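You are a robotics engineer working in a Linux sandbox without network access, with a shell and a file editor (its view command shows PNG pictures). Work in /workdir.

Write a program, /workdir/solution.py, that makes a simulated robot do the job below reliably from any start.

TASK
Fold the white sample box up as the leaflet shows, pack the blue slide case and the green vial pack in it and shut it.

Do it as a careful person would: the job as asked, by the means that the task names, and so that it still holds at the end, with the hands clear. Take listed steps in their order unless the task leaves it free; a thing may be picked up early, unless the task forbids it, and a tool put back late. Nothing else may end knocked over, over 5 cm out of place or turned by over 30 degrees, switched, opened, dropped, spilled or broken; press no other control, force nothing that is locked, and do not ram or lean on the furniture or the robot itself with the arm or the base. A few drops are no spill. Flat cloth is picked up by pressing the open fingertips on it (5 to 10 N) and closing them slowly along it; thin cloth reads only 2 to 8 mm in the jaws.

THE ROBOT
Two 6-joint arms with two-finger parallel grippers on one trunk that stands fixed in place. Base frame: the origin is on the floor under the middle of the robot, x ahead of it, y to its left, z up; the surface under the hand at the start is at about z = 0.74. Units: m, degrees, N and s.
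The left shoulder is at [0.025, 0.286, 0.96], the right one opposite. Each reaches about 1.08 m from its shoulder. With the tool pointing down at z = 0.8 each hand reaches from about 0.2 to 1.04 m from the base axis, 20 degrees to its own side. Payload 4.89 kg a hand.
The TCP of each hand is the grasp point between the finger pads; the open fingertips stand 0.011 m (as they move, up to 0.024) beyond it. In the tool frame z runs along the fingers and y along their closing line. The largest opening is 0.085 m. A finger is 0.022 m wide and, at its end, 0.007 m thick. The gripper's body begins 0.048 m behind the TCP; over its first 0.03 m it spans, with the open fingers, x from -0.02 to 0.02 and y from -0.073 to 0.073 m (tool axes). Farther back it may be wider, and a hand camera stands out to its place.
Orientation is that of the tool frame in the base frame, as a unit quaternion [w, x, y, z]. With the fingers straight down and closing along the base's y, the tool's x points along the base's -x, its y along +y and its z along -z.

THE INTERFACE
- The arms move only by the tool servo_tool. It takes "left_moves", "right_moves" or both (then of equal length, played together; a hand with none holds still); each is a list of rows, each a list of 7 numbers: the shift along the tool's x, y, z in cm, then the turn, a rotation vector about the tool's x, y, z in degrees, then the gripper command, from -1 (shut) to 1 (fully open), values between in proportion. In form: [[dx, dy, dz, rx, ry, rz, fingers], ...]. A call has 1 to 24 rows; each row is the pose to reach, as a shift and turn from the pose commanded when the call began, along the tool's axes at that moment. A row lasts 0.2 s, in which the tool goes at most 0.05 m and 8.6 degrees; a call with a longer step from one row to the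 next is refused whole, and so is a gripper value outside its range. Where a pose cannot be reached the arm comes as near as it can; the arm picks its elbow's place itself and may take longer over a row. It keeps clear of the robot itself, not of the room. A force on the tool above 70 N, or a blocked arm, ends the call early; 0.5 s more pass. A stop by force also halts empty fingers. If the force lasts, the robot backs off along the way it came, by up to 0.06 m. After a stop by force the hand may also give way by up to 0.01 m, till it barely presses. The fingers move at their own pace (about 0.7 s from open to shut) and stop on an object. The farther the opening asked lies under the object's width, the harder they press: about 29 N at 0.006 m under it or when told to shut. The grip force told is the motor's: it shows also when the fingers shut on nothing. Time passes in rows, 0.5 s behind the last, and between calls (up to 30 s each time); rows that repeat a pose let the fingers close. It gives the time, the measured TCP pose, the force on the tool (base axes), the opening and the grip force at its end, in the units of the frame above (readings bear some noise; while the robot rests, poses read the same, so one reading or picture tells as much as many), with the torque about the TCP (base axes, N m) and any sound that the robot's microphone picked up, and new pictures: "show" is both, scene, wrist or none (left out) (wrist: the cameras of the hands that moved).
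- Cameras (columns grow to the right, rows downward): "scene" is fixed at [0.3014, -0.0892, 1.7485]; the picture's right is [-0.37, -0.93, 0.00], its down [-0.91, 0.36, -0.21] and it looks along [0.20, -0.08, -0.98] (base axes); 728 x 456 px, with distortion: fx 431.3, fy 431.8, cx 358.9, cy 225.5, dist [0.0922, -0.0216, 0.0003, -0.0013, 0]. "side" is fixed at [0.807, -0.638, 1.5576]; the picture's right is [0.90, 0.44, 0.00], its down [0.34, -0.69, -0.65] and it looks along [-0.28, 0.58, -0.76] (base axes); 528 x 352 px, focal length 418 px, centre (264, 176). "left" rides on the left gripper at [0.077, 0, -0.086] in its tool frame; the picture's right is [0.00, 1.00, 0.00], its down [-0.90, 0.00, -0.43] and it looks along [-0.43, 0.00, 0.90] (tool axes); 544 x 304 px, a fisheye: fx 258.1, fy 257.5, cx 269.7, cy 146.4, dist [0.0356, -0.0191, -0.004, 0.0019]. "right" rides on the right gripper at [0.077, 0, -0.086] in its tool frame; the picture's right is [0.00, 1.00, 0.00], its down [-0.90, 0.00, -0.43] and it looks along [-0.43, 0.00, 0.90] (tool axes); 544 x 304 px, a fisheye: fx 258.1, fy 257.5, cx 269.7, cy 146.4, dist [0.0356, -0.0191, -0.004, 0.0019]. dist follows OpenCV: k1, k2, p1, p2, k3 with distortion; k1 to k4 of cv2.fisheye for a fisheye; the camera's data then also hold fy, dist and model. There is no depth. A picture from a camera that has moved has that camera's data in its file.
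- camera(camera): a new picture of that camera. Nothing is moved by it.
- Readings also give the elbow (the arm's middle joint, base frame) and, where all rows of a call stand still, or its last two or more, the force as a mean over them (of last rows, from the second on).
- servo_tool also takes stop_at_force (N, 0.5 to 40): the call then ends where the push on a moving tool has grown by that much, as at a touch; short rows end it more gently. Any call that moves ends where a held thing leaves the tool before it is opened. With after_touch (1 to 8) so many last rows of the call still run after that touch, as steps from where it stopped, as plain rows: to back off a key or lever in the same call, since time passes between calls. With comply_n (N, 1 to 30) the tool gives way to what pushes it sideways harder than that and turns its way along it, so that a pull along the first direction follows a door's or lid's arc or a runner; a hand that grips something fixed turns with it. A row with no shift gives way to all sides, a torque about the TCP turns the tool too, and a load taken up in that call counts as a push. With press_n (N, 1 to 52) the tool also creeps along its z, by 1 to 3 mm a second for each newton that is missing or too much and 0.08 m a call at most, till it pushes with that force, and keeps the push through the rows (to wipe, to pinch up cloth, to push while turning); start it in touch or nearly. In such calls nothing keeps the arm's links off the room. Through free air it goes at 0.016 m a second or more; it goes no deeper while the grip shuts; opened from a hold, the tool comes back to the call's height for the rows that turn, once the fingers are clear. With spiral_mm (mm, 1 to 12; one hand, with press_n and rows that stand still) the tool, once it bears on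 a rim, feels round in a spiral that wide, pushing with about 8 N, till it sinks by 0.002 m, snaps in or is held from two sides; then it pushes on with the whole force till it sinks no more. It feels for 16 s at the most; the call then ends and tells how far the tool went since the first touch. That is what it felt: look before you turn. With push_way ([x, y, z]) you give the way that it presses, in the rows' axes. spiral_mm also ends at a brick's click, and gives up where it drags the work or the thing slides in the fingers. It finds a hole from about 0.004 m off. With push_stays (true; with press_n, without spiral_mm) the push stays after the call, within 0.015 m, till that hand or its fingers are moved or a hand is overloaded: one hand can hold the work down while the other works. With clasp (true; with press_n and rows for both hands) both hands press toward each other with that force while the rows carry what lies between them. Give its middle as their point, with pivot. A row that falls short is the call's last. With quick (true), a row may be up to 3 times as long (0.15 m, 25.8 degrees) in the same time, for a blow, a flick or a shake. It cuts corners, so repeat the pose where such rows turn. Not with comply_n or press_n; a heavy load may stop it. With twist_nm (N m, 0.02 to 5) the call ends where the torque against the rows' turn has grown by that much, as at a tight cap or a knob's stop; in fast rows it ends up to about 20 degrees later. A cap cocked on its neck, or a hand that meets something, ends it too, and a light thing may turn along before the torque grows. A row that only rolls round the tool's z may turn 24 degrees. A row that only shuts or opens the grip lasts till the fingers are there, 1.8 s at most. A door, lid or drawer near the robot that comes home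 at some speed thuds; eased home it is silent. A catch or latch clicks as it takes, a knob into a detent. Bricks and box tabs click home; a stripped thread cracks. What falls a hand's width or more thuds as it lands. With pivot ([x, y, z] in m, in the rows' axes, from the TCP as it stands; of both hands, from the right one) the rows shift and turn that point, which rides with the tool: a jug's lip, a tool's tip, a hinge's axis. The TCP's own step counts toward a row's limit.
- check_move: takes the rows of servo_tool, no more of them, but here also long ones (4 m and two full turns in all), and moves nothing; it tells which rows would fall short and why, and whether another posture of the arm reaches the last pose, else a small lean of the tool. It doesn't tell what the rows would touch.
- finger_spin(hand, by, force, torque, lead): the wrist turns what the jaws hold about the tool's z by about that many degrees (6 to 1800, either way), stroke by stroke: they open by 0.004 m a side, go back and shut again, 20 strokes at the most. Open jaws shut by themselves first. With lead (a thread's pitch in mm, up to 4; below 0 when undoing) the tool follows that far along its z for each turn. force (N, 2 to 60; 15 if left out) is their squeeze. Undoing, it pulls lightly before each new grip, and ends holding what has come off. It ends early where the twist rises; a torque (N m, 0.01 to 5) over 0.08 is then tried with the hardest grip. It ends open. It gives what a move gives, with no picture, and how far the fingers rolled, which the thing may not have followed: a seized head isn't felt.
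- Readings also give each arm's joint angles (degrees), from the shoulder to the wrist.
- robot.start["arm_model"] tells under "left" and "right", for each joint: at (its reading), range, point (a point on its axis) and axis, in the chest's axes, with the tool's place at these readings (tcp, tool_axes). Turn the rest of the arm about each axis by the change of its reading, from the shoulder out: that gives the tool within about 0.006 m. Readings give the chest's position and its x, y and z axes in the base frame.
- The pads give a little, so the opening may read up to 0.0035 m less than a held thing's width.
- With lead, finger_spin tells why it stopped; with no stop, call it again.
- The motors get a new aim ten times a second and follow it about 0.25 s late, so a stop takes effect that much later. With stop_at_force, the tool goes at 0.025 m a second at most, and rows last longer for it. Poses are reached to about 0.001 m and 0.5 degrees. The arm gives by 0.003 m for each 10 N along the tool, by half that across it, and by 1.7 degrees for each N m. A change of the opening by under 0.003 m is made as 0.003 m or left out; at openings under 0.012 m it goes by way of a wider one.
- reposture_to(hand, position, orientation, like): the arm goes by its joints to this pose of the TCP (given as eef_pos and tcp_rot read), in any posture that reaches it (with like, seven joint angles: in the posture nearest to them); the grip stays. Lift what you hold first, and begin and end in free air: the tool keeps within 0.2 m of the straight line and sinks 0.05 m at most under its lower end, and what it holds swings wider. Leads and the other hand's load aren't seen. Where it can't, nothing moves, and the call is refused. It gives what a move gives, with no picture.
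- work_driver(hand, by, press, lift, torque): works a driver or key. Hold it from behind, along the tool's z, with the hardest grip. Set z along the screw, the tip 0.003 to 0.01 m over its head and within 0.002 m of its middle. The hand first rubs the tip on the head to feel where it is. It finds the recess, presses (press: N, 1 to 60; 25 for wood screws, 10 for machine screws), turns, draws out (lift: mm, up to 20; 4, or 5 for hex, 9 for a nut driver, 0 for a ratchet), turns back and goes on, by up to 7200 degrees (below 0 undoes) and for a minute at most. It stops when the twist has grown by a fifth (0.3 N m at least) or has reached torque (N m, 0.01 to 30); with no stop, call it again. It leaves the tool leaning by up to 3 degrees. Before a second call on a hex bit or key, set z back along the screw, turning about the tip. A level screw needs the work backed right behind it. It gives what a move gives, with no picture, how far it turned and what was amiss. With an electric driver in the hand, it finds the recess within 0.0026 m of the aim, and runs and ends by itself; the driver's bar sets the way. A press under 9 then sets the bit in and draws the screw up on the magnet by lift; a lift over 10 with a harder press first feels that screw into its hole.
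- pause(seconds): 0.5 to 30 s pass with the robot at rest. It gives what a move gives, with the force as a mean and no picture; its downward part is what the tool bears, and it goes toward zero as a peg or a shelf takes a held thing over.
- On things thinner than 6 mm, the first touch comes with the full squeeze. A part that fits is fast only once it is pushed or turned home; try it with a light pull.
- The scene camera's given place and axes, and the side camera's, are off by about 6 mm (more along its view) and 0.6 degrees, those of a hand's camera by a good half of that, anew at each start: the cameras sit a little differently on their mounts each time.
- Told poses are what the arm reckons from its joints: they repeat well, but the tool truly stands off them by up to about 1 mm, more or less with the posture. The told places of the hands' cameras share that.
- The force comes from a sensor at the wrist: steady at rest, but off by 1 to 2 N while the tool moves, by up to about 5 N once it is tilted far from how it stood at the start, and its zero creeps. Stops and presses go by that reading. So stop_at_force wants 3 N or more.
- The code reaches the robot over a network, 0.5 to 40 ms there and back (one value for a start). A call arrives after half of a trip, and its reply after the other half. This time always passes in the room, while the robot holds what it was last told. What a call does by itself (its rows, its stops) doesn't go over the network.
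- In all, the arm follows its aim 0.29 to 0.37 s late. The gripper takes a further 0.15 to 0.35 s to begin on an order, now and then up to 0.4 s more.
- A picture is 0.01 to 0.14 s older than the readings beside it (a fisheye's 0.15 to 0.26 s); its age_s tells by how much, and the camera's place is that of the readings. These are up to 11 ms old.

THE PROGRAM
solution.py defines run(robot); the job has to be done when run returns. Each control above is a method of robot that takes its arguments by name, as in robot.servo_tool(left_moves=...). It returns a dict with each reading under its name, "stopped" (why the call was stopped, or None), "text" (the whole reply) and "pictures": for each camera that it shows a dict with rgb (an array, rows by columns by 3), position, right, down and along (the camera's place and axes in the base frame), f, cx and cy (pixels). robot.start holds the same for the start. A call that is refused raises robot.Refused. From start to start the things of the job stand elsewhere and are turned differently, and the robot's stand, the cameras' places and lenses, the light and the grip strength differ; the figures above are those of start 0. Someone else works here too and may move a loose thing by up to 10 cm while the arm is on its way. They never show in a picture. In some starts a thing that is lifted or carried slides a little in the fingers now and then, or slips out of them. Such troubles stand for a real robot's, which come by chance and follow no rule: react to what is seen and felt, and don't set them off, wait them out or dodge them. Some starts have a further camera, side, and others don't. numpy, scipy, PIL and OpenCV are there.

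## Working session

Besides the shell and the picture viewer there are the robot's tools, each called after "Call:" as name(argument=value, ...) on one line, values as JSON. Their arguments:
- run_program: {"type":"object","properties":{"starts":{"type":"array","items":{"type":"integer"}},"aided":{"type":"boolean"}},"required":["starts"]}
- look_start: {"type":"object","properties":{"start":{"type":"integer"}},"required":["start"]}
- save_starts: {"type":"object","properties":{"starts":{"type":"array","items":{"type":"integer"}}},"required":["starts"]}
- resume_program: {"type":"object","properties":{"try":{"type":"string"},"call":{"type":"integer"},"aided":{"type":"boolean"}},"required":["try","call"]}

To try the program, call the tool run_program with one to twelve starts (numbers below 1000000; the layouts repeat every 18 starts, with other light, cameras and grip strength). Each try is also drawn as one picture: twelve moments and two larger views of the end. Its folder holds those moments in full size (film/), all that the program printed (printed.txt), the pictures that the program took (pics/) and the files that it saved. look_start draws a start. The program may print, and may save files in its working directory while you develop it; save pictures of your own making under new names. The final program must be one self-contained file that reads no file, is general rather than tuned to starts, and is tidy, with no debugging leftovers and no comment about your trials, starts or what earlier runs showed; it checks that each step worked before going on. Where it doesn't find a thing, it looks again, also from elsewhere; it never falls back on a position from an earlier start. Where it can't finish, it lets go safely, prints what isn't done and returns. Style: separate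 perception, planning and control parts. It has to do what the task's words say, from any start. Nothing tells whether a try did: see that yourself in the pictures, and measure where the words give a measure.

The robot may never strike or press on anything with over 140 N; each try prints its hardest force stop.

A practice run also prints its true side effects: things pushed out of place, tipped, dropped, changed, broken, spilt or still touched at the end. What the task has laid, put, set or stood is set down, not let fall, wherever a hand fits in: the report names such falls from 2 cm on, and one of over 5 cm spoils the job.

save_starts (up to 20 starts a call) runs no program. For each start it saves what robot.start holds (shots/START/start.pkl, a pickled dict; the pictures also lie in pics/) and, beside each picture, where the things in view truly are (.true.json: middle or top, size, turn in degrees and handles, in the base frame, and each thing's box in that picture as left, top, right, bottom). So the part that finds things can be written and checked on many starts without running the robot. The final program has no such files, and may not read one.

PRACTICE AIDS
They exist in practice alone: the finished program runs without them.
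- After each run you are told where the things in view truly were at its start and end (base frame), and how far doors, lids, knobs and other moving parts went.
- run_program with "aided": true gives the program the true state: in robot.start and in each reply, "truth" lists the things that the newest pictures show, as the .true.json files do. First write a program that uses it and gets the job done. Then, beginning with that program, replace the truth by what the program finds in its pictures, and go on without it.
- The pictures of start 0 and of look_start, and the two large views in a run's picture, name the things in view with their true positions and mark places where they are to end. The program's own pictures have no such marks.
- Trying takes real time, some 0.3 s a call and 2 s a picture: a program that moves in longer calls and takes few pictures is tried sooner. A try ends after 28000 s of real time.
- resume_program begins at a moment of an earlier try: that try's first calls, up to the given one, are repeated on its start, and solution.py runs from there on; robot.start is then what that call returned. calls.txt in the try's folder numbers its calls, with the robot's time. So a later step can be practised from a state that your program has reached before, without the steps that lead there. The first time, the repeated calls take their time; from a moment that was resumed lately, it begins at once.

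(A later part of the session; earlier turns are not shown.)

Call:
run_program(starts=[16,5], aided=true)

```text
start 16: the program ran to its end; ended at 691 s after 342 calls; force stops 0; side effects: none; picture: runs/047_start16/film.png
truly, at the start (base frame, m): white sample box middle [0.435, 0.02, 0.741], turned -179.0 degrees; blue slide case middle [0.359, 0.304, 0.749], turned -116.0 degrees; white sample box inside top [0.435, 0.018, 0.743], turned -179.0 degrees; green vial pack middle [0.33, -0.343, 0.749], turned -102.0 degrees; white sample box left lid wing middle [0.534, -0.167, 0.741], turned to 0.0 degrees (shut 90.0, open 0.0); white sample box lid flap middle [0.44, -0.252, 0.741], turned to 0.0 degrees (shut 90.0, open 0.0); white sample box lid middle [0.438, -0.166, 0.741], turned to 0.0 degrees (shut 90.0, open 0.0); box leaflet middle [0.799, 0.065, 0.873], turned -76.0 degrees; white sample box left front ear middle [0.538, 0.119, 0.741], turned to -0.0 degrees (shut 90.0, open 0.0); white sample box left back ear middle [0.542, -0.073, 0.741], turned to 0.0 degrees (shut 90.0, open 0.0); white sample box back wall middle [0.437, -0.076, 0.741], turned to -0.0 degrees (shut 90.0, open 0.0); white sample box inner wall middle [0.431, 0.17, 0.741], turned to 0.0 degrees (shut 90.0, open 0.0); white sample box right lid wing middle [0.343, -0.171, 0.741], turned to 0.0 degrees (shut 90.0, open 0.0); white sample box wall top middle [0.432, 0.143, 0.741], turned to -0.0 degrees (shut 90.0, open 0.0); white sample box front wall middle [0.433, 0.116, 0.741], turned to -0.0 degrees (shut 90.0, open 0.0); white sample box left side middle [0.54, 0.022, 0.741], turned to -0.0 degrees (shut 90.0, open 0.0)
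truly, at the end (base frame, m): white sample box middle [0.434, 0.024, 0.741], turned -179.0 degrees; blue slide case middle [0.396, 0.022, 0.752], turned -88.0 degrees; white sample box inside top [0.434, 0.023, 0.743], turned -179.0 degrees; green vial pack middle [0.459, 0.024, 0.752], turned -89.0 degrees
truly, parts that move: white sample box left lid wing turns from 90 (shut) to 0 (open) degrees: 0 at the start, 0 to 155.5 on the way, 89.9 at the end; white sample box lid flap turns from 90 (shut) to 0 (open) degrees: 0 at the start, 0 to 102.8 on the way, 86.7 at the end; white sample box lid turns from 90 (shut) to 0 (open) degrees: 0 at the start, -0.2 to 92.9 on the way, 92.9 at the end; white sample box left front ear turns from 90 (shut) to 0 (open) degrees: -0 at the start, -0.3 to 153.3 on the way, 89.6 at the end; white sample box left back ear turns from 90 (shut) to 0 (open) degrees: 0 at the start, -0.3 to 161.7 on the way, 89.4 at the end; white sample box back wall turns from 90 (shut) to 0 (open) degrees: -0 at the start, -0.7 to 90.7 on the way, 87.4 at the end; white sample box inner wall turns from 90 (shut) to 0 (open) degrees: 0 at the start, 0 to 109.1 on the way, 85.8 at the end; white sample box right lid wing turns from 90 (shut) to 0 (open) degrees: 0 at the start, 0 to 148 on the way, 87.8 at the end
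68s c37 == 0  box[0, 0],-0
144s c76 == 1 Ls=78 Rs=77 box[0, 0],0
180s c90 == 2 Ls=75 Lfe=89 Rfe=87 box[0, 0],0
218s c112 == 3 fw=38 wt=9 iw=10 box[1, 0],0
277s c145 == 4 Ls=90 Rfe=90 fw=90 wt=95 iw=85 box[2, 0],0
322s c164 == 5 Rs=90 Lbe=94 Rbe=94 box[0, 0],-0
429s c221 == 6 Lw=91 Rw=86 flap=49 box[3, 0],0
489s c243 == 7 wt=93 bw=43 box[3, -1],-0
568s c282 == 8  box[2, 1],0
620s c308 !! the lid did not stay shut Lbe=89 bw=87 lid=93 Rw=88 flap=87 box[2, 1],1
691s c342 == 9  box[2, 1],-0
691s c342 DONE  box[2, 1],-0

start 5: the program ran to its end; ended at 741 s after 376 calls; force stops 0; side effects: none; picture: runs/047_start5/film.png
truly, at the start (base frame, m): white sample box middle [0.56, -0.132, 0.741], turned -45.0 degrees; blue slide case middle [0.42, 0.091, 0.749], turned 144.0 degrees; white sample box inside top [0.561, -0.131, 0.743], turned -45.0 degrees; green vial pack middle [0.545, -0.414, 0.749], turned -57.0 degrees; white sample box left lid wing middle [0.627, 0.069, 0.741], turned to 0.0 degrees (shut 90.0, open 0.0); white sample box lid middle [0.692, -0.001, 0.741], turned to 0.0 degrees (shut 90.0, open 0.0); white sample box back wall middle [0.628, -0.065, 0.741], turned to -0.0 degrees (shut 90.0, open 0.0); white sample box left back ear middle [0.553, 0.01, 0.741], turned to 0.0 degrees (shut 90.0, open 0.0); white sample box lid flap middle [0.753, 0.06, 0.741], turned to 0.0 degrees (shut 90.0, open 0.0); white sample box right lid wing middle [0.761, -0.066, 0.741], turned to 0.0 degrees (shut 90.0, open 0.0); white sample box right back ear middle [0.702, -0.14, 0.741], turned to 0.0 degrees (shut 90.0, open 0.0); white sample box left side middle [0.486, -0.057, 0.741], turned to -0.0 degrees (shut 90.0, open 0.0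); white sample box right side middle [0.634, -0.207, 0.741], turned to -0.0 degrees (shut 90.0, open 0.0); white sample box inner wall middle [0.453, -0.238, 0.741], turned to 0.0 degrees (shut 90.0, open 0.0); white sample box right front ear middle [0.565, -0.276, 0.741], turned to -0.0 degrees (shut 90.0, open 0.0); white sample box wall top middle [0.473, -0.219, 0.741], turned to -0.0 degrees (shut 90.0, open 0.0)
truly, at the end (base frame, m): white sample box middle [0.551, 0.014, 0.741], turned -180.0 degrees; blue slide case middle [0.527, 0.014, 0.752], turned 92.0 degrees; white sample box inside top [0.551, 0.012, 0.743], turned -180.0 degrees; green vial pack middle [0.591, 0.013, 0.752], turned -89.0 degrees
truly, parts that move: white sample box left lid wing turns from 90 (shut) to 0 (open) degrees: 0 at the start, 0 to 154.6 on the way, 89.6 at the end; white sample box lid turns from 90 (shut) to 0 (open) degrees: 0 at the start, -0.4 to 93.5 on the way, 93.5 at the end; white sample box back wall turns from 90 (shut) to 0 (open) degrees: -0 at the start, -0.7 to 90.7 on the way, 87.4 at the end; white sample box left back ear turns from 90 (shut) to 0 (open) degrees: 0 at the start, -0.4 to 163.2 on the way, 89.4 at the end; white sample box lid flap turns from 90 (shut) to 0 (open) degrees: 0 at the start, 0 to 103.3 on the way, 86.1 at the end; white sample box right lid wing turns from 90 (shut) to 0 (open) degrees: 0 at the start, 0 to 147.1 on the way, 87.8 at the end; white sample box right back ear turns from 90 (shut) to 0 (open) degrees: 0 at the start, -0.1 to 163.8 on the way, 89.4 at the end; white sample box left side turns from 90 (shut) to 0 (open) degrees: -0 at the start, -0.1 to 134.3 on the way, 89.5 at the end
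138s c71 == 0  box[2, -1],0
214s c111 == 1 Ls=78 Rs=77 box[1, -1],0
249s c125 == 2 Ls=75 Rs=75 Lfe=89 Rfe=87 box[1, -1],0
287s c147 == 3 fw=39 wt=11 iw=7 box[1, -1],0
344s c180 == 4 Ls=90 Rfe=90 fw=90 wt=95 iw=85 box[1, -1],0
389s c199 == 5 Rs=90 Lbe=95 Rbe=95 box[0, 0],0
493s c256 == 6 wt=93 Lw=90 Rw=86 flap=49 box[2, 0],0
542s c276 == 7 bw=43 box[1, 0],0
552s c280 !! the box is not where it was  box[2, -16],-0
682s c349 == 8  box[2, -4],1
741s c376 == 9  box[1, 1],-0
741s c376 DONE  box[1, 1],-0
```

```bash
cd /workdir; sed -n '/== 9/,$p' runs/047_start16/trace.txt | cut -c1-250 | head -90
```

```text
== 9 shut the lid
c283 570s l [-10.4, 36.1, 190.1] F[0.3, -1.3, 0.0] w0 Ls=90 Rs=90 Lfe=90 Rfe=90 Lbe=94 Rbe=94 fw=89 wt=93 iw=86 bw=42 Lw=91
  box left share 0.74 err [-2.0, -0.7],-0.2 at 433,22,-88 bw 39/42.1 lid 3/0.3
c285 575s l [-80.7, 0.4, 37.8] F[1.1, 0.3, -0.6] w85 Ls=90 Rs=90 Lfe=90 Rfe=90 Lbe=94 Rbe=94 fw=89 wt=93 iw=86 bw=42 Lw=91
c286 578s r [301.5, -0.1, 95.5] F[0.8, -1.2, 0.7] w62 Ls=90 Rs=90 Lfe=90 Rfe=90 Lbe=94 Rbe=94 fw=89 wt=93 iw=86 bw=42 flap=49
c287 581s r [196.6, -0.1, 69.9] F[0.6, -2.2, 0.7] w62 Ls=90 Rs=90 Lfe=90 Rfe=90 fw=89 wt=93 iw=86 bw=47 Lw=91 Rw=86 flap=49
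c288 582s r [167.1, -0.5, 65.4] F[-0.1, -1.8, 0.3] w62 Ls=90 Rs=90 Lfe=90 Rfe=90 fw=89 wt=93 iw=86 bw=54 lid=2 Lw=91 Rw=86 flap=49
c289 583s r [132.5, -0.4, 72.9] F[0.7, -2.8, 0.9] w62 Lfe=90 Rfe=90 Lbe=94 Rbe=94 fw=89 wt=93 iw=86 bw=69 lid=2 Lw=91 Rw=86 flap=49
c290 585s r [88.3, -0.3, 78.9] F[1.4, -2.7, 0.9] w62 Lfe=90 Rfe=90 Lbe=94 Rbe=94 fw=89 wt=93 iw=86 bw=90 lid=4 Lw=91 Rw=86 flap=49
c291 586s r [69.6, -0.6, 75.3] F[3.0, -1.6, 1.1] w62 Rs=90 Lfe=90 Rfe=90 Lbe=94 Rbe=94 fw=90 wt=93 iw=86 bw=91 lid=19 Lw=91 Rw=86
c292 588s r [58.7, -0.4, 68.6] F[2.9, -2.1, 1.3] w65 Rs=90 Lfe=90 Rfe=90 Lbe=94 Rbe=94 fw=90 wt=93 iw=86 bw=91 lid=33 Lw=91 Rw=86
c293 589s r [54.1, 0.2, 63.4] F[2.5, -1.3, 1.7] w65 Lfe=90 Rfe=90 Lbe=94 Rbe=94 fw=90 wt=93 iw=86 bw=91 lid=44 Lw=91 Rw=86 flap=49
c294 591s r [51.0, 0.3, 57.8] F[1.8, -1.0, 1.9] w68 Lfe=90 Rfe=90 Lbe=94 Rbe=94 fw=90 wt=93 iw=86 bw=91 lid=54 Lw=91 Rw=87 flap=49
c295 592s r [48.3, -0.2, 52.4] F[1.6, -1.0, 2.8] w68 Lfe=90 Rfe=90 Lbe=94 Rbe=94 fw=90 wt=93 iw=86 bw=91 lid=64 Lw=91 Rw=88 flap=49
c296 594s l [-112.3, 0.5, 71.5] F[0.8, -0.6, -0.7] w0 Lfe=90 Rfe=90 Lbe=94 Rbe=94 fw=89 wt=93 iw=86 bw=91 lid=64 Lw=91 Rw=88 flap=49
c297 598s l [-71.2, 0.1, 55.1] F[-2.4, -0.3, 0.5] w0 Lfe=90 Rfe=90 Lbe=94 Rbe=94 fw=89 wt=93 iw=86 bw=91 lid=62 Lw=91 Rw=88 flap=100
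c298 599s r [47.7, 0.0, 49.0] F[2.1, -1.6, 5.0] w69 Lfe=90 Rfe=90 Lbe=94 Rbe=94 fw=89 wt=93 iw=86 bw=91 lid=68 Lw=91 Rw=88 flap=103
c299 600s r [46.3, -0.1, 44.7] F[3.2, -1.7, 5.6] w69 Lfe=90 Rfe=90 Lbe=94 Rbe=94 fw=89 wt=93 iw=86 bw=91 lid=76 Lw=91 Rw=88 flap=102
c300 602s l [-39.3, 0.6, 75.3] F[-0.0, -1.1, 1.3] w0 Lfe=90 Rfe=90 Lbe=94 Rbe=94 fw=89 wt=93 iw=86 bw=89 lid=79 Lw=91 Rw=88 flap=96
c301 604s l [-39.4, 1.3, 51.0] F[0.3, -0.9, 0.8] w0 Lfe=90 Rfe=90 Lbe=89 Rbe=89 fw=89 wt=93 iw=86 bw=87 lid=93 Lw=90 Rw=88 flap=87
c303 610s r [62.2, 0.4, 60.4] F[0.1, -1.8, 0.1] w82 Lfe=90 Rfe=90 Lbe=89 Rbe=89 fw=89 wt=93 iw=86 bw=87 lid=93 Lw=90 Rw=88 flap=87
c304 611s r [117.6, -0.3, 104.5] F[-0.0, -1.3, -0.9] w82 Ls=90 Rs=90 Lfe=90 Rfe=90 fw=89 wt=93 iw=86 bw=87 lid=93 Lw=90 Rw=88 flap=87
c305 612s l [-39.5, 0.5, 111.0] F[0.8, -0.5, -0.2] w0 Lfe=90 Rfe=90 Lbe=89 Rbe=89 fw=89 wt=93 iw=86 bw=87 lid=93 Lw=90 Rw=88 flap=87
c306 616s r [540.1, -48.4, 249.9] F[0.6, -0.0, -1.2] w0 Ls=90 Rs=90 Lfe=90 Rfe=90 fw=89 wt=93 iw=86 bw=87 lid=93 Lw=90 Rw=88 flap=87
c307 620s l [-9.4, 35.2, 189.2] F[0.4, -2.2, 0.1] w0 Ls=90 Lfe=90 Rfe=90 Lbe=89 fw=89 wt=93 iw=86 bw=87 lid=93 Lw=90 Rw=88 flap=87
  box left share 0.85 err [-1.7, -0.5],-0.6 at 433,25,-89 lid 87/92.9 bw 84/87.4 Lw 89/89.9 Rw 89/87.8 flap 72/86.7
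  !! the lid did not stay shut
c309 622s l [-6.1, 34.4, 190.3] F[0.5, -2.1, 0.0] w0 Ls=90 Lfe=90 Rfe=90 Lbe=89 fw=89 wt=93 iw=86 bw=87 lid=93 Lw=90 Rw=88 flap=87
c310 623s l [-6.3, 35.2, 200.6] F[0.9, -1.8, -0.1] w0 Ls=90 Lfe=90 Rfe=90 Lbe=89 fw=89 wt=93 iw=86 bw=87 lid=93 Lw=90 Rw=88 flap=87
c311 624s r [543.8, -46.6, 250.6] F[0.4, -0.0, -0.6] w0 Ls=90 Lfe=90 Rfe=90 Lbe=89 fw=89 wt=93 iw=86 bw=87 lid=93 Lw=90 Rw=88 flap=87
c312 625s r [543.8, -46.7, 260.9] F[-0.6, -1.1, -0.4] w0 Ls=90 Lfe=90 Rfe=90 Lbe=89 fw=89 wt=93 iw=86 bw=87 lid=93 Lw=90 Rw=88 flap=87
c313 629s l [-496.2, -21.4, 247.2] F[0.6, -0.9, 0.1] w0 r [543.7, -46.7, 250.1] F[0.8, -0.6, -0.7] w0 
c314 630s l [-495.3, -21.2, 250.3] F[0.6, -0.4, -0.3] w0 r [543.9, -46.8, 250.1] F[0.7, -0.2, -0.6] w0 
  box scene share 0.84  at 436,27,-88 lid 91/ bw 82/ Lw 89/ Rw 89/ flap 71/
c316 636s l [-10.0, 34.4, 191.0] F[0.9, -2.0, -0.2] w0 Ls=90 Lfe=90 Rfe=90 Lbe=89 fw=89 wt=93 iw=86 bw=87 lid=93 Lw=90 Rw=88 flap=87
  box left share 0.85 err [-1.5, -0.7],-0.5 at 433,25,-89 bw 84/87.4 lid 88/92.9
c318 641s l [-80.6, -1.5, 38.8] F[1.6, 0.1, -0.1] w85 Ls=90 Rs=90 Lfe=90 Rfe=90 fw=89 wt=93 iw=86 bw=87 lid=93 Lw=90 Rw=88 flap=87
c319 645s r [301.8, -0.6, 94.9] F[-0.2, -2.0, 1.1] w62 Ls=90 Rs=90 Lfe=90 Rfe=90 fw=89 wt=93 iw=86 bw=87 lid=93 Lw=90 Rw=88 flap=87
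c320 647s r [196.4, -1.4, 69.7] F[0.6, -2.1, -0.1] w62 Ls=90 Rs=90 Lfe=90 Rfe=90 fw=89 wt=93 iw=86 bw=87 lid=93 Lw=90 Rw=88 flap=87
c321 648s r [167.4, -1.5, 64.6] F[0.2, -2.1, 0.2] w62 Ls=90 Rs=90 Lfe=90 Rfe=90 fw=89 wt=93 iw=86 bw=87 lid=93 Lw=90 Rw=88 flap=87
c322 649s r [132.7, -0.9, 72.8] F[0.5, -1.3, 0.2] w62 Rs=90 Lfe=90 Rfe=90 Lbe=89 Rbe=89 fw=89 wt=93 iw=86 bw=87 lid=93 Rw=88 flap=87
c323 651s r [88.7, -1.4, 78.0] F[0.8, -2.7, 1.3] w62 Rs=90 Lfe=90 Rfe=90 Lbe=89 Rbe=89 fw=89 wt=93 iw=86 bw=87 lid=93 Rw=88 flap=87
c324 652s r [69.4, -1.0, 74.8] F[0.5, -2.7, 0.5] w62 Rs=90 Lfe=90 Rfe=90 Lbe=89 Rbe=89 fw=89 wt=93 iw=86 bw=87 lid=93 Rw=88 flap=87
c325 654s r [59.1, -0.8, 68.3] F[1.1, -2.3, 0.9] w62 Lfe=90 Rfe=90 Lbe=89 Rbe=89 fw=89 wt=93 iw=86 bw=87 lid=93 Lw=90 Rw=88 flap=87
c326 655s r [53.8, -0.4, 62.8] F[0.0, -2.5, 0.3] w66 Lfe=90 Rfe=90 Lbe=89 Rbe=89 fw=89 wt=93 iw=86 bw=87 lid=93 Lw=90 Rw=88 flap=87
c327 656s r [50.4, -0.6, 57.3] F[-0.6, -1.3, 0.3] w70 Lfe=90 Rfe=90 Lbe=89 Rbe=89 fw=89 wt=93 iw=86 bw=87 lid=93 Lw=90 Rw=88 flap=87
c328 658s r [48.4, -0.8, 51.6] F[-0.1, -0.8, 0.7] w70 Lfe=90 Rfe=90 Lbe=89 Rbe=89 fw=89 wt=93 iw=86 bw=87 lid=93 Lw=90 Rw=88 flap=87
c329 660s l [-112.0, -0.8, 72.8] F[0.7, -0.5, -0.4] w0 Lfe=90 Rfe=90 Lbe=89 Rbe=89 fw=89 wt=93 iw=86 bw=87 lid=93 Lw=90 Rw=88 flap=87
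c330 663s l [-70.9, -0.5, 56.9] F[-0.3, -0.3, -0.2] w0 Lfe=90 Rfe=90 Lbe=89 Rbe=89 fw=89 wt=93 iw=86 bw=87 lid=93 Lw=90 Rw=88 flap=87
c331 664s r [46.9, -0.6, 45.9] F[0.3, -2.7, 0.7] w70 Lfe=90 Rfe=90 Lbe=89 Rbe=89 fw=89 wt=93 iw=86 bw=87 lid=93 Lw=90 Rw=88 flap=87
c332 666s r [46.3, -1.3, 42.5] F[0.2, -1.3, 0.3] w66 Lfe=90 Rfe=90 Lbe=89 Rbe=89 fw=89 wt=93 iw=86 bw=87 lid=93 Lw=90 Rw=88 flap=87
c333 668s l [-38.6, -0.5, 75.8] F[0.2, 0.4, -0.2] w0 Lfe=90 Rfe=90 Lbe=89 Rbe=89 fw=89 wt=93 iw=86 bw=87 lid=93 Lw=90 Rw=88 flap=87
c334 670s l [-39.0, -0.6, 50.8] F[0.7, -0.2, -0.3] w0 Lfe=90 Rfe=90 Lbe=89 Rbe=89 fw=89 wt=93 iw=86 bw=87 lid=93 Lw=90 Rw=88 flap=87
c336 675s r [62.3, -0.8, 59.9] F[0.4, -1.9, -0.5] w82 Lfe=90 Rfe=90 Lbe=89 Rbe=89 fw=89 wt=93 iw=86 bw=87 lid=93 Lw=90 Rw=88 flap=87
c337 676s r [117.2, -0.8, 104.3] F[-0.1, -1.6, -0.1] w82 Ls=90 Rs=90 Lfe=90 Rfe=90 fw=89 wt=93 iw=86 bw=87 lid=93 Lw=90 Rw=88 flap=87
c338 678s l [-39.0, -0.6, 111.7] F[0.4, -0.4, 0.1] w0 Lfe=90 Rfe=90 Lbe=89 Rbe=89 fw=89 wt=93 iw=86 bw=87 lid=93 Lw=90 Rw=88 flap=87
c339 682s r [543.8, -47.0, 249.7] F[-0.0, -0.5, -1.2] w0 Ls=90 Rs=90 Lfe=90 Rfe=90 fw=89 wt=93 iw=86 bw=87 lid=93 Lw=90 Rw=88 flap=87
c340 685s l [-10.8, 34.9, 189.9] F[0.4, -1.9, -0.7] w0 Ls=90 Lfe=90 Rfe=90 Lbe=89 fw=89 wt=93 iw=86 bw=87 lid=93 Lw=90 Rw=88 flap=87
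  box left share 0.84 err [-1.9, -1.4],-0.5 at 433,26,-89 lid 90/92.9 bw 84/87.4 Lw 89/89.9 Rw 89/87.8 flap 88/86.7
c342 691s l [-494.5, -21.4, 248.2] F[0.5, -0.1, 0.0] w0 r [545.6, -44.3, 249.7] F[0.2, -0.1, -0.9] w0 
```

```bash
cd /workdir; sed -n '/== 7/,/== 9/p' runs/047_start5/trace.txt | cut -c1-200 | sed 's/Ls=.*bw=/bw=/' | head -130
```

```text
== 7 raise the back wall and the lid
c257 496s r [148.8, 35.8, 214.0] F[-0.6, -0.3, -0.3] w0 Ls=90 Rs=90 Lbe=95 Rbe=95 fw=89 wt=93 iw=86 Lw=90 Rw=86 flap=49
  box right share 0.57 err [-2.3, 0.1],-0.5 at 546,12,-90 bw -0/-0.2
c259 498s l [148.1, -5.1, 72.9] F[-0.1, 0.2, -0.9] w0 Ls=90 Rs=90 Lbe=95 Rbe=95 fw=89 wt=93 iw=86 Lw=90 Rw=86 flap=49
c260 500s l [-15.1, 0.6, 12.7] F[-0.2, 0.5, -0.2] w0 Ls=90 Rs=90 Lfe=90 Rfe=90 Lbe=95 Rbe=95 fw=89 wt=93 iw=86 Lw=90
c261 502s l [-15.2, 0.6, 9.3] F[0.2, 0.8, 0.8] w0 Ls=90 Rs=90 Lfe=90 Rfe=90 Lbe=95 Rbe=95 fw=89 wt=93 iw=86 Lw=90 STOP stopped in row 7 (left hand): the force on the tool changed 
c262 504s l [-15.0, 0.4, 8.8] F[-0.7, -5.0, 24.6] w0 Ls=90 Rs=90 Lfe=90 Rfe=90 Lbe=95 Rbe=95 fw=89 wt=93 iw=86 Lw=90
c263 505s r [149.2, 35.8, 214.2] F[-0.6, -0.1, -0.2] w0 Ls=90 Rs=90 Lfe=90 Rfe=90 Lbe=95 Rbe=95 fw=89 wt=93 iw=86 Lw=90
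  box right share 0.70 err [-1.2, -0.4],-0.2 at 543,12,-90 bw -1/0.0
c265 510s r [305.0, -0.5, 63.3] F[-0.1, -0.2, 0.2] w0 Ls=90 Rs=90 Lfe=90 Rfe=90 Lbe=95 Rbe=95 fw=89 wt=93 iw=86 flap=49
c266 511s r [276.0, -0.6, 10.4] F[-0.3, -1.0, 0.1] w0 Ls=90 Rs=90 Lfe=90 Rfe=90 Lbe=95 Rbe=95 fw=89 wt=93 iw=86 Rw=86 flap=50
c267 516s r [177.9, 0.7, 160.5] F[0.9, -0.7, -0.1] w0 bw=44 lid=14 flap=59
c269 522s r [304.6, -0.7, 63.1] F[-0.3, -0.4, 0.1] w0 bw=18 flap=49
c270 523s r [228.1, -0.9, 14.4] F[-0.3, -0.7, 0.4] w0 Ls=90 Rs=90 Lfe=90 Rfe=90 Lbe=95 fw=89 wt=93 iw=86 Lw=90 Rw=86 flap=49
c271 528s r [71.4, 0.6, 85.6] F[2.8, -0.4, 1.2] w0 bw=91 lid=12 Lw=90 Rw=86
c273 537s r [321.6, 0.0, 220.3] F[-0.2, 0.4, -0.6] w0 bw=43 flap=49
c274 540s r [149.6, 35.8, 214.6] F[-0.3, -0.3, -0.1] w0 bw=43 Lw=90 flap=49
  box right share 0.73 err [-0.8, 0.2],0.1 at 545,11,-90 bw 44/43.0
c276 542s l [-15.1, 1.5, 83.7] F[-0.1, 0.3, -1.2] w0 bw=43 Lw=90 flap=49
== 8 pack the slide case and the vial pack
c277 546s l [-9.9, 35.2, 190.4] F[-0.5, -0.2, -0.2] w0 bw=43 Lw=90 Rw=86 flap=49
  box left share 0.71 err [-0.7, 0.9],-0.2 at 545,11,-89 bw 45/42.8
  blue left None true [453.0, 320.0, 0.0] 144.0 tilt 0
c279 552s l [-509.8, -138.1, 251.6] F[0.2, 0.3, -0.2] w0 r [528.4, -151.9, 251.4] F[-0.6, 0.2, -0.8] w0 Rw=86 flap=49
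  box scene share 0.66  at 560,13,-89 bw 44/
  blue scene at 457,324,0,141 true [453.0, 320.0, 0.0] 144.0 tilt 0
  !! the box is not where it was
c281 554s l [-510.1, -149.0, 252.5] F[-0.1, -0.1, -0.4] w0 Rw=86 flap=49
c282 555s l [-509.1, -148.6, 261.8] F[-0.8, 0.0, -0.6] w0 Rw=86 flap=49
c283 556s r [528.8, -170.8, 252.4] F[-0.1, 0.3, -0.6] w0 Rw=86 flap=49
c284 557s r [528.8, -170.7, 261.9] F[-0.4, 0.3, -0.9] w0 Rw=86 flap=49
c285 558s l [-509.8, -150.0, 250.5] F[-0.0, -0.1, 0.7] w0 r [529.4, -169.6, 250.4] F[0.1, -0.1, 0.3] w0 Rw=86 flap=49
c286 559s l [-510.0, -150.0, 250.6] F[-0.2, -0.2, 0.7] w0 r [529.5, -169.6, 250.5] F[-0.4, 0.2, 0.3] w0 Rw=86 flap=49
  box scene share 0.66  at 560,13,-89 bw 44/
  blue scene at 457,324,0,141 true [453.0, 320.0, 0.0] 144.0 tilt 0
  green scene at 666,-413,0,123 true [665.0, -414.0, 0.0] 123.0 tilt 0
c288 563s r [427.6, 99.0, 200.6] F[0.2, 0.3, -0.3] w76 Lbe=95 Rbe=95 bw=43 Lw=90 Rw=86 flap=49
c289 565s r [428.7, 98.7, 76.1] F[-0.4, 0.0, 0.6] w76 bw=43 Lw=90 Rw=86 flap=49
  green right at 664,-412,0,123 true [665.0, -414.0, 0.0] 123.0 tilt 0
c291 566s r [427.2, 96.8, 24.8] F[-0.1, 0.2, 0.5] w76 bw=43 Lw=90 Rw=86 flap=49
c292 567s r [427.3, 96.8, 11.7] F[-0.4, -0.1, 0.0] w76 bw=43 Lw=90 Rw=86 flap=49
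c293 570s r [427.3, 96.7, 4.0] F[-0.3, 0.5, 0.3] w49 bw=43 Lw=90 Rw=86 flap=49
c294 571s r [425.3, 127.8, 30.9] F[0.4, -0.4, -0.3] w49 bw=43 Lw=90 Rw=86 flap=49
  green right at 693,-409,26,123 true [696.0, -411.0, 27.0] 123.0 tilt 0
c296 572s r [426.5, 128.4, 30.5] F[-0.4, -0.4, -0.8] w49 bw=43 Lw=90 Rw=86 flap=49
c297 574s r [427.1, 128.3, 12.9] F[-0.1, -0.2, -0.1] w49 bw=43 Lw=90 Rw=86 flap=49
c298 576s r [427.3, 128.7, 3.8] F[-0.1, -1.7, 7.3] w49 bw=43 Lw=90 Rw=86 flap=49
c299 579s r [427.3, 128.7, 6.2] F[-0.4, 0.1, 0.1] w56 bw=43 Lw=90 Rw=86 flap=49
c300 580s r [427.1, 128.6, 83.5] F[-0.5, 0.0, -0.4] w56 bw=43 Lw=90 Rw=86 flap=49
c301 584s l [-509.8, -150.2, 250.7] F[0.1, -0.1, 0.0] w0 r [529.5, -170.5, 249.0] F[-0.2, 0.4, -0.3] w0 Rw=86 flap=49
  box scene share 0.65  at 560,13,-89 bw 44/
  blue scene at 457,324,0,141 true [453.0, 320.0, 0.0] 144.0 tilt 0
  green scene at 697,-413,0,122 true [697.0, -413.0, 0.0] 123.0 tilt 0
c303 589s l [-10.8, 35.8, 189.2] F[-0.8, 0.1, 0.1] w0 bw=43 Lw=90
  box left None
c305 594s l [-510.0, -150.4, 250.5] F[-0.3, 0.3, -0.1] w0 r [529.3, -170.3, 249.1] F[-0.3, 0.2, 0.1] w0 Rw=86 flap=49
  box scene share 0.66  at 560,13,-89 bw 44/
  blue scene None true [453.0, 320.0, 0.0] 144.0 tilt 0
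c307 596s l [-509.9, -150.1, 250.6] F[-0.4, 0.5, -0.2] w0 r [529.4, -170.3, 249.0] F[-0.2, 0.7, 0.0] w0 Rw=86 flap=49
  box scene share 0.66  at 560,13,-89 bw 44/
  blue scene at 457,324,0,141 true [453.0, 320.0, 0.0] 144.0 tilt 0
c309 600s l [-313.1, -96.5, 199.4] F[-0.7, -0.2, 0.0] w65 Ls=90 Rs=90 Lfe=90 Rfe=90 Lbe=95 Rbe=95 fw=89 wt=93 iw=86 Rw=86 flap=49
c310 601s l [-313.2, -96.6, 74.7] F[-0.5, -0.3, 0.5] w65 bw=43 Rw=86 flap=49
  blue left at 454,321,0,144 true [453.0, 320.0, 0.0] 144.0 tilt 0
c312 602s l [-311.4, -99.8, 24.0] F[-0.2, 0.0, 0.7] w65 bw=43 Rw=86 flap=49
c313 604s l [-311.3, -99.6, 9.0] F[-0.4, 0.0, 0.4] w65 bw=43 Rw=86 flap=49
c314 606s l [-311.2, -99.6, 3.3] F[-0.4, -0.1, 0.3] w39 bw=43 Rw=86 flap=49
c315 609s l [-182.0, -57.8, 29.7] F[-0.6, -0.2, -0.1] w39 bw=43 Rw=86
  blue left at 499,193,26,91 true [498.0, 193.0, 26.0] 91.0 tilt 0
c317 612s l [1.7, -33.3, 67.5] F[-0.7, -0.2, -0.5] w39 bw=43 Rw=86
c318 614s l [0.9, -33.4, 14.4] F[-0.5, -0.3, 0.0] w39 bw=43 Rw=86
c319 617s l [0.4, -33.3, 6.0] F[-0.2, 0.3, 0.7] w39 bw=43 Rw=86 STOP stopped in row 10 (left hand): the force on the tool changed
c320 619s l [0.4, -33.3, 7.7] F[-0.2, -0.1, 0.3] w45 bw=43 Rw=86
c321 620s l [0.1, -33.5, 87.6] F[-0.1, 0.0, -0.5] w45 bw=43 Rw=86
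c322 624s l [-9.8, 35.1, 190.4] F[-0.5, -0.3, -0.4] w0 bw=43 Lw=90 flap=49
  box left None
c324 629s l [-508.0, -152.5, 250.9] F[0.0, 0.2, 0.2] w0 r [529.4, -170.3, 249.1] F[-0.5, -0.2, -0.2] w0 Rw=86 flap=49
  box scene share 0.66  at 559,13,-89 bw 44/
  blue scene at 529,14,3,95 true [526.0, 11.0, 3.0] 91.0 tilt 0
c326 634s l [-10.8, 35.0, 186.4] F[-0.7, 0.1, 0.1] w0 bw=43 Lw=90
  box left None
c328 639s l [-508.8, -151.1, 251.5] F[-0.1, 0.0, -0.1] w0 r [529.2, -171.1, 249.1] F[-0.3, 0.4, -0.2] w0 Rw=86 flap=49
  box scene share 0.66  at 559,13,-89 bw 44/
  green scene None true [697.0, -413.0, 0.0] 123.0 tilt 0
c330 641s l [-510.3, -149.1, 250.4] F[-0.0, -0.5, 0.0] w0 r [529.2, -171.0, 249.0] F[-0.5, -0.1, 0.1] w0 Rw=86 flap=49
  box scene share 0.65  at 559,13,-89 bw 44/
  green scene at 697,-413,0,122 true [697.0, -413.0, 0.0] 123.0 tilt 0
c332 645s r [427.8, 129.0, 199.3] F[-0.7, -0.1, 0.2] w76 Lbe=95 bw=43 Lw=90 Rw=86 flap=49
c333 646s r [427.9, 129.2, 75.0] F[0.4, -0.2, 0.3] w76 bw=43 Lw=90 Rw=86 flap=49
  green right at 695,-410,0,123 true [697.0, -413.0, 0.0] 123.0 tilt 0
c335 648s r [425.6, 126.3, 23.9] F[-0.8, 0.3, 0.1] w76 bw=43 Lw=90 Rw=86 flap=49
c336 649s r [425.7, 126.8, 9.8] F[-0.5, 0.2, 0.4] w76 bw=43 Lw=90 Rw=86 flap=49
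c337 652s r [425.7, 126.9, 2.1] F[-0.3, 0.0, 0.3] w49 bw=43 Lw=90 Rw=86 flap=49
c338 656s r [-0.9, 169.8, 30.4] F[-0.1, 0.1, -0.8] w49 bw=43 Lw=90
  green right at 728,16,26,92 true [729.0, 13.0, 28.0] 92.0 tilt 0
c340 659s r [-0.5, 27.8, 67.5] F[-0.4, 0.3, -0.6] w49 bw=43 Lw=90
c341 662s r [-0.9, 27.7, 14.8] F[-0.3, 0.1, -0.2] w49 bw=42 Lw=90
c342 664s r [-0.9, 28.6, 10.3] F[-0.2, -0.1, 1.7] w49 bw=42 Lw=90 STOP stopped in row 9 (right hand): the force on the tool changed
c343 666s r [-0.9, 28.5, 12.6] F[-0.5, 0.7, -0.1] w56 bw=42 Lw=90
c344 668s r [-0.9, 28.2, 92.5] F[-0.4, 0.4, -0.3] w56 bw=42 Lw=90
c345 672s r [530.8, -169.1, 250.4] F[-0.5, 0.2, -0.4] w0 Rw=86 flap=49
c346 677s l [-10.0, 34.8, 188.9] F[-0.5, 0.1, 0.2] w0 bw=42 Lw=90
  box left None
c348 682s l [-509.6, -148.5, 250.5] F[0.3, -0.1, 0.1] w0 r [530.6, -168.6, 250.4] F[-0.6, 0.1, -0.2] w0 Rw=86 flap=49
  box scene share 0.75  at 555,13,-90 bw 43/
  green scene at 591,13,3,91 true [591.0, 11.0, 3.0] 91.0 tilt 0
== 9 shut the lid
```

View /workdir/runs/047_start16/film.png

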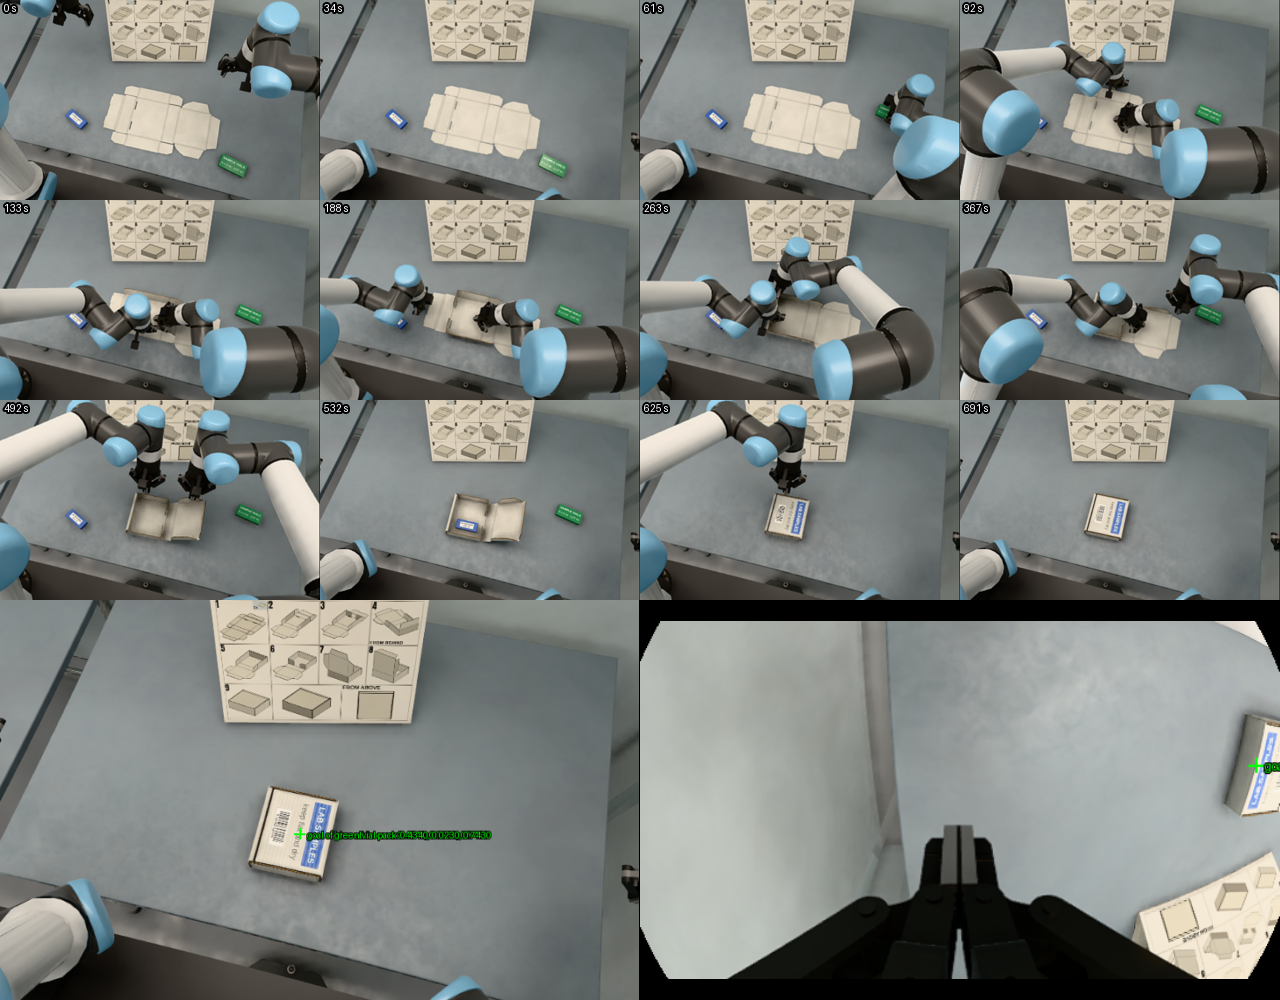

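```bash
cd /workdir; cat src/a_*.py src/b_*.py > dev/per.py; cat dev/lg.py dev/v1.py dev/v2.py dev/ev.py; sed -n '/== 9/,$p' runs/047_start5/trace.txt | grep -E "^  "
```

```text
import pickle, sys, glob, numpy as np
sys.path.insert(0,'/workdir')
def load(run):
    d=glob.glob(f'/workdir/runs/{run}*')[0]
    return pickle.load(open(d+'/log.pkl','rb'))
import sys; sys.path.insert(0,'/workdir/dev')
from lg import *; from per import *
L=load(sys.argv[1]); eyes=Eyes(None); eyes.mounts=L['mounts']
out=[]
for c in map(int,sys.argv[2:]):
    e=[e for e in L['log'] if e['call']==c][0]
    box=Frame(**e['box']); shot=(e['camera'],e['picture'])
    v=eyes.view(shot,box.world(BLANK_MIDDLE),320,2)
    fo=read_folds(v,box,e['folds'],e['loose']); f=fit_outline([eyes.close_view(shot,box.world(BLANK_MIDDLE),320)],box_solids,'card',box,(16,8,3),fo,e['loose']); print(c,f.share,f.frame,{k:round(f.folds[k]) for k in e['loose']})
    img=np.clip(v.rgb,0,255).astype(np.uint8).copy()
    folds=f.folds if f else e['folds']
    m=v.silhouette(box_solids(folds),f.frame if f else box)
    cs,_=cv2.findContours(m,cv2.RETR_LIST,cv2.CHAIN_APPROX_NONE); cv2.drawContours(img,cs,-1,(255,0,0),1)
    cm=np.dstack([(card_map(v)*255).astype(np.uint8)]*3)
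    raw=cv2.resize(e['picture']['rgb'],(572,320))
    out.append(np.hstack([raw,img,cm]))
cv2.imwrite('/workdir/dev/v.png',np.vstack(out)[...,::-1])
import sys; sys.path.insert(0,'/workdir/dev')
from lg import *; from per import *
L=load(sys.argv[1]); eyes=Eyes(None); eyes.mounts=L['mounts']
out=[]
for c in map(int,sys.argv[2:]):
    e=[e for e in L['log'] if e['call']==c][0]
    box=Frame(**e['box']); shot=(e['camera'],e['picture'])
    v=eyes.view(shot,box.world(BLANK_MIDDLE),320,2)
    fo=read_folds(v,box,e['folds'],e['loose']); w=eyes.close_view(shot,box.world(BLANK_MIDDLE),320)
    f=fit_outline([w],box_solids,'card',box,(16,8,3),fo,e['loose']); print(c,round(f.share,2),f.frame,{k:round(f.folds[k]) for k in e['loose']})
    img=np.clip(w.rgb,0,255).astype(np.uint8).copy()
    m,p,n=w.outline(box_solids(f.folds),f.frame,np.zeros(6)); o,h=w.edges(w.tone('card'),p,n,3); s=w.sample(w.seen,p)>.99
    k=2/w.cell*w.cell; img=cv2.resize(img,None,fx=2*w.cell,fy=2*w.cell)
    for pp,oo,hh,ss in zip(p,o,h,s):
        col=(0,0,255) if not ss else (255,0,0) if hh<=.15 else (255,160,0) if abs(oo)>1.5*w.cell else (0,200,0)
        cv2.circle(img,tuple(int(x) for x in (pp-w.corner)*2+1),2,col,-1)
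    out.append(img[160:1060,400:880])
cv2.imwrite('/workdir/dev/v.png',np.hstack(out)[...,::-1])
import sys; sys.path.insert(0,'/workdir/dev')
from lg import *; import per; from per import *
src=open('/workdir/dev/overlay.py').read(); exec(src[:src.index('LOG = []')])
inv={k.replace('lid wing','wing').replace('lid flap','flap'):k for k in SHORT}
def evaluate(runs, verbose=False):
    rows=[]
    for run in runs:
        L=load(run); eyes=Eyes(None); eyes.mounts=L['mounts']
        for e in L['log']:
            if not e['box'] or not e['truth'] or e['camera']=='scene' or e['step'] in (0,): continue
            T=truth(e)
            if 'box' not in T or len([k for k in ('left side','right side','back wall','front wall') if k in T])<2: continue
            box=Frame(**e['box']); shot=(e['camera'],e['picture']); t=true_frame(T); mid=box.world(BLANK_MIDDLE)
            fo=read_folds(eyes.view(shot,mid,320,2),box,e['folds'],e['loose'])
            f=fit_outline([eyes.close_view(shot,mid,320)],box_solids,'card',box,(16,8,3),fo,e['loose'])
            ang=[f.folds[k]-T[inv[k]]['now'] for k in e['loose'] if inv[k] in T]
            rows.append((f.share,*t.local(f.frame.origin)[:2],wrapped(f.frame.yaw-t.yaw),max(ang,key=abs,default=0)))
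            if verbose: print(run,e['call'],e['step'],np.round(rows[-1],2))
    return np.array(rows)
if __name__=='__main__':
    for w in ((3,0,-2),(3.5,0,-2.9),(4,0,-3.6),(2,2,-3.5)):
        TONES['card']=w; r=evaluate(['041','042'])
        print(w,'share',np.round(np.sort(r[:,0])[[0,1,2,3,len(r)//2]],2),'err',np.round(np.abs(r[:,1:]).mean(0),2),np.round(np.abs(r[:,1:]).max(0),1))
  box left share 0.66 err [-1.0, 1.0],-0.0 at 552,12,-89 bw 35/41.8 lid 11/0.2
  box left share 0.88 err [-1.2, -0.3],-0.3 at 550,15,-90 lid 88/93.5 bw 87/87.4 Lw 89/89.6 Rw 89/87.8 flap 66/86.1
```

```bash
cd /workdir; python3 dev/v1.py 047_start5 280 304 349
```

```text
280 0.8235294117647058 Frame(x=np.float64(547.2080756977043), y=np.float64(12.899319998153267), yaw=np.float64(-90.32280065748724), z=740.0) {'back wall': 44}
304 0.4385026737967914 Frame(x=np.float64(562.5250760409532), y=np.float64(11.395918797761857), yaw=np.float64(-89.37123402113917), z=740.0) {'back wall': 43}
349 0.7524271844660194 Frame(x=np.float64(554.7558085145718), y=np.float64(13.125035119429986), yaw=np.float64(-90.47520769770786), z=740.0) {'back wall': 43}
```

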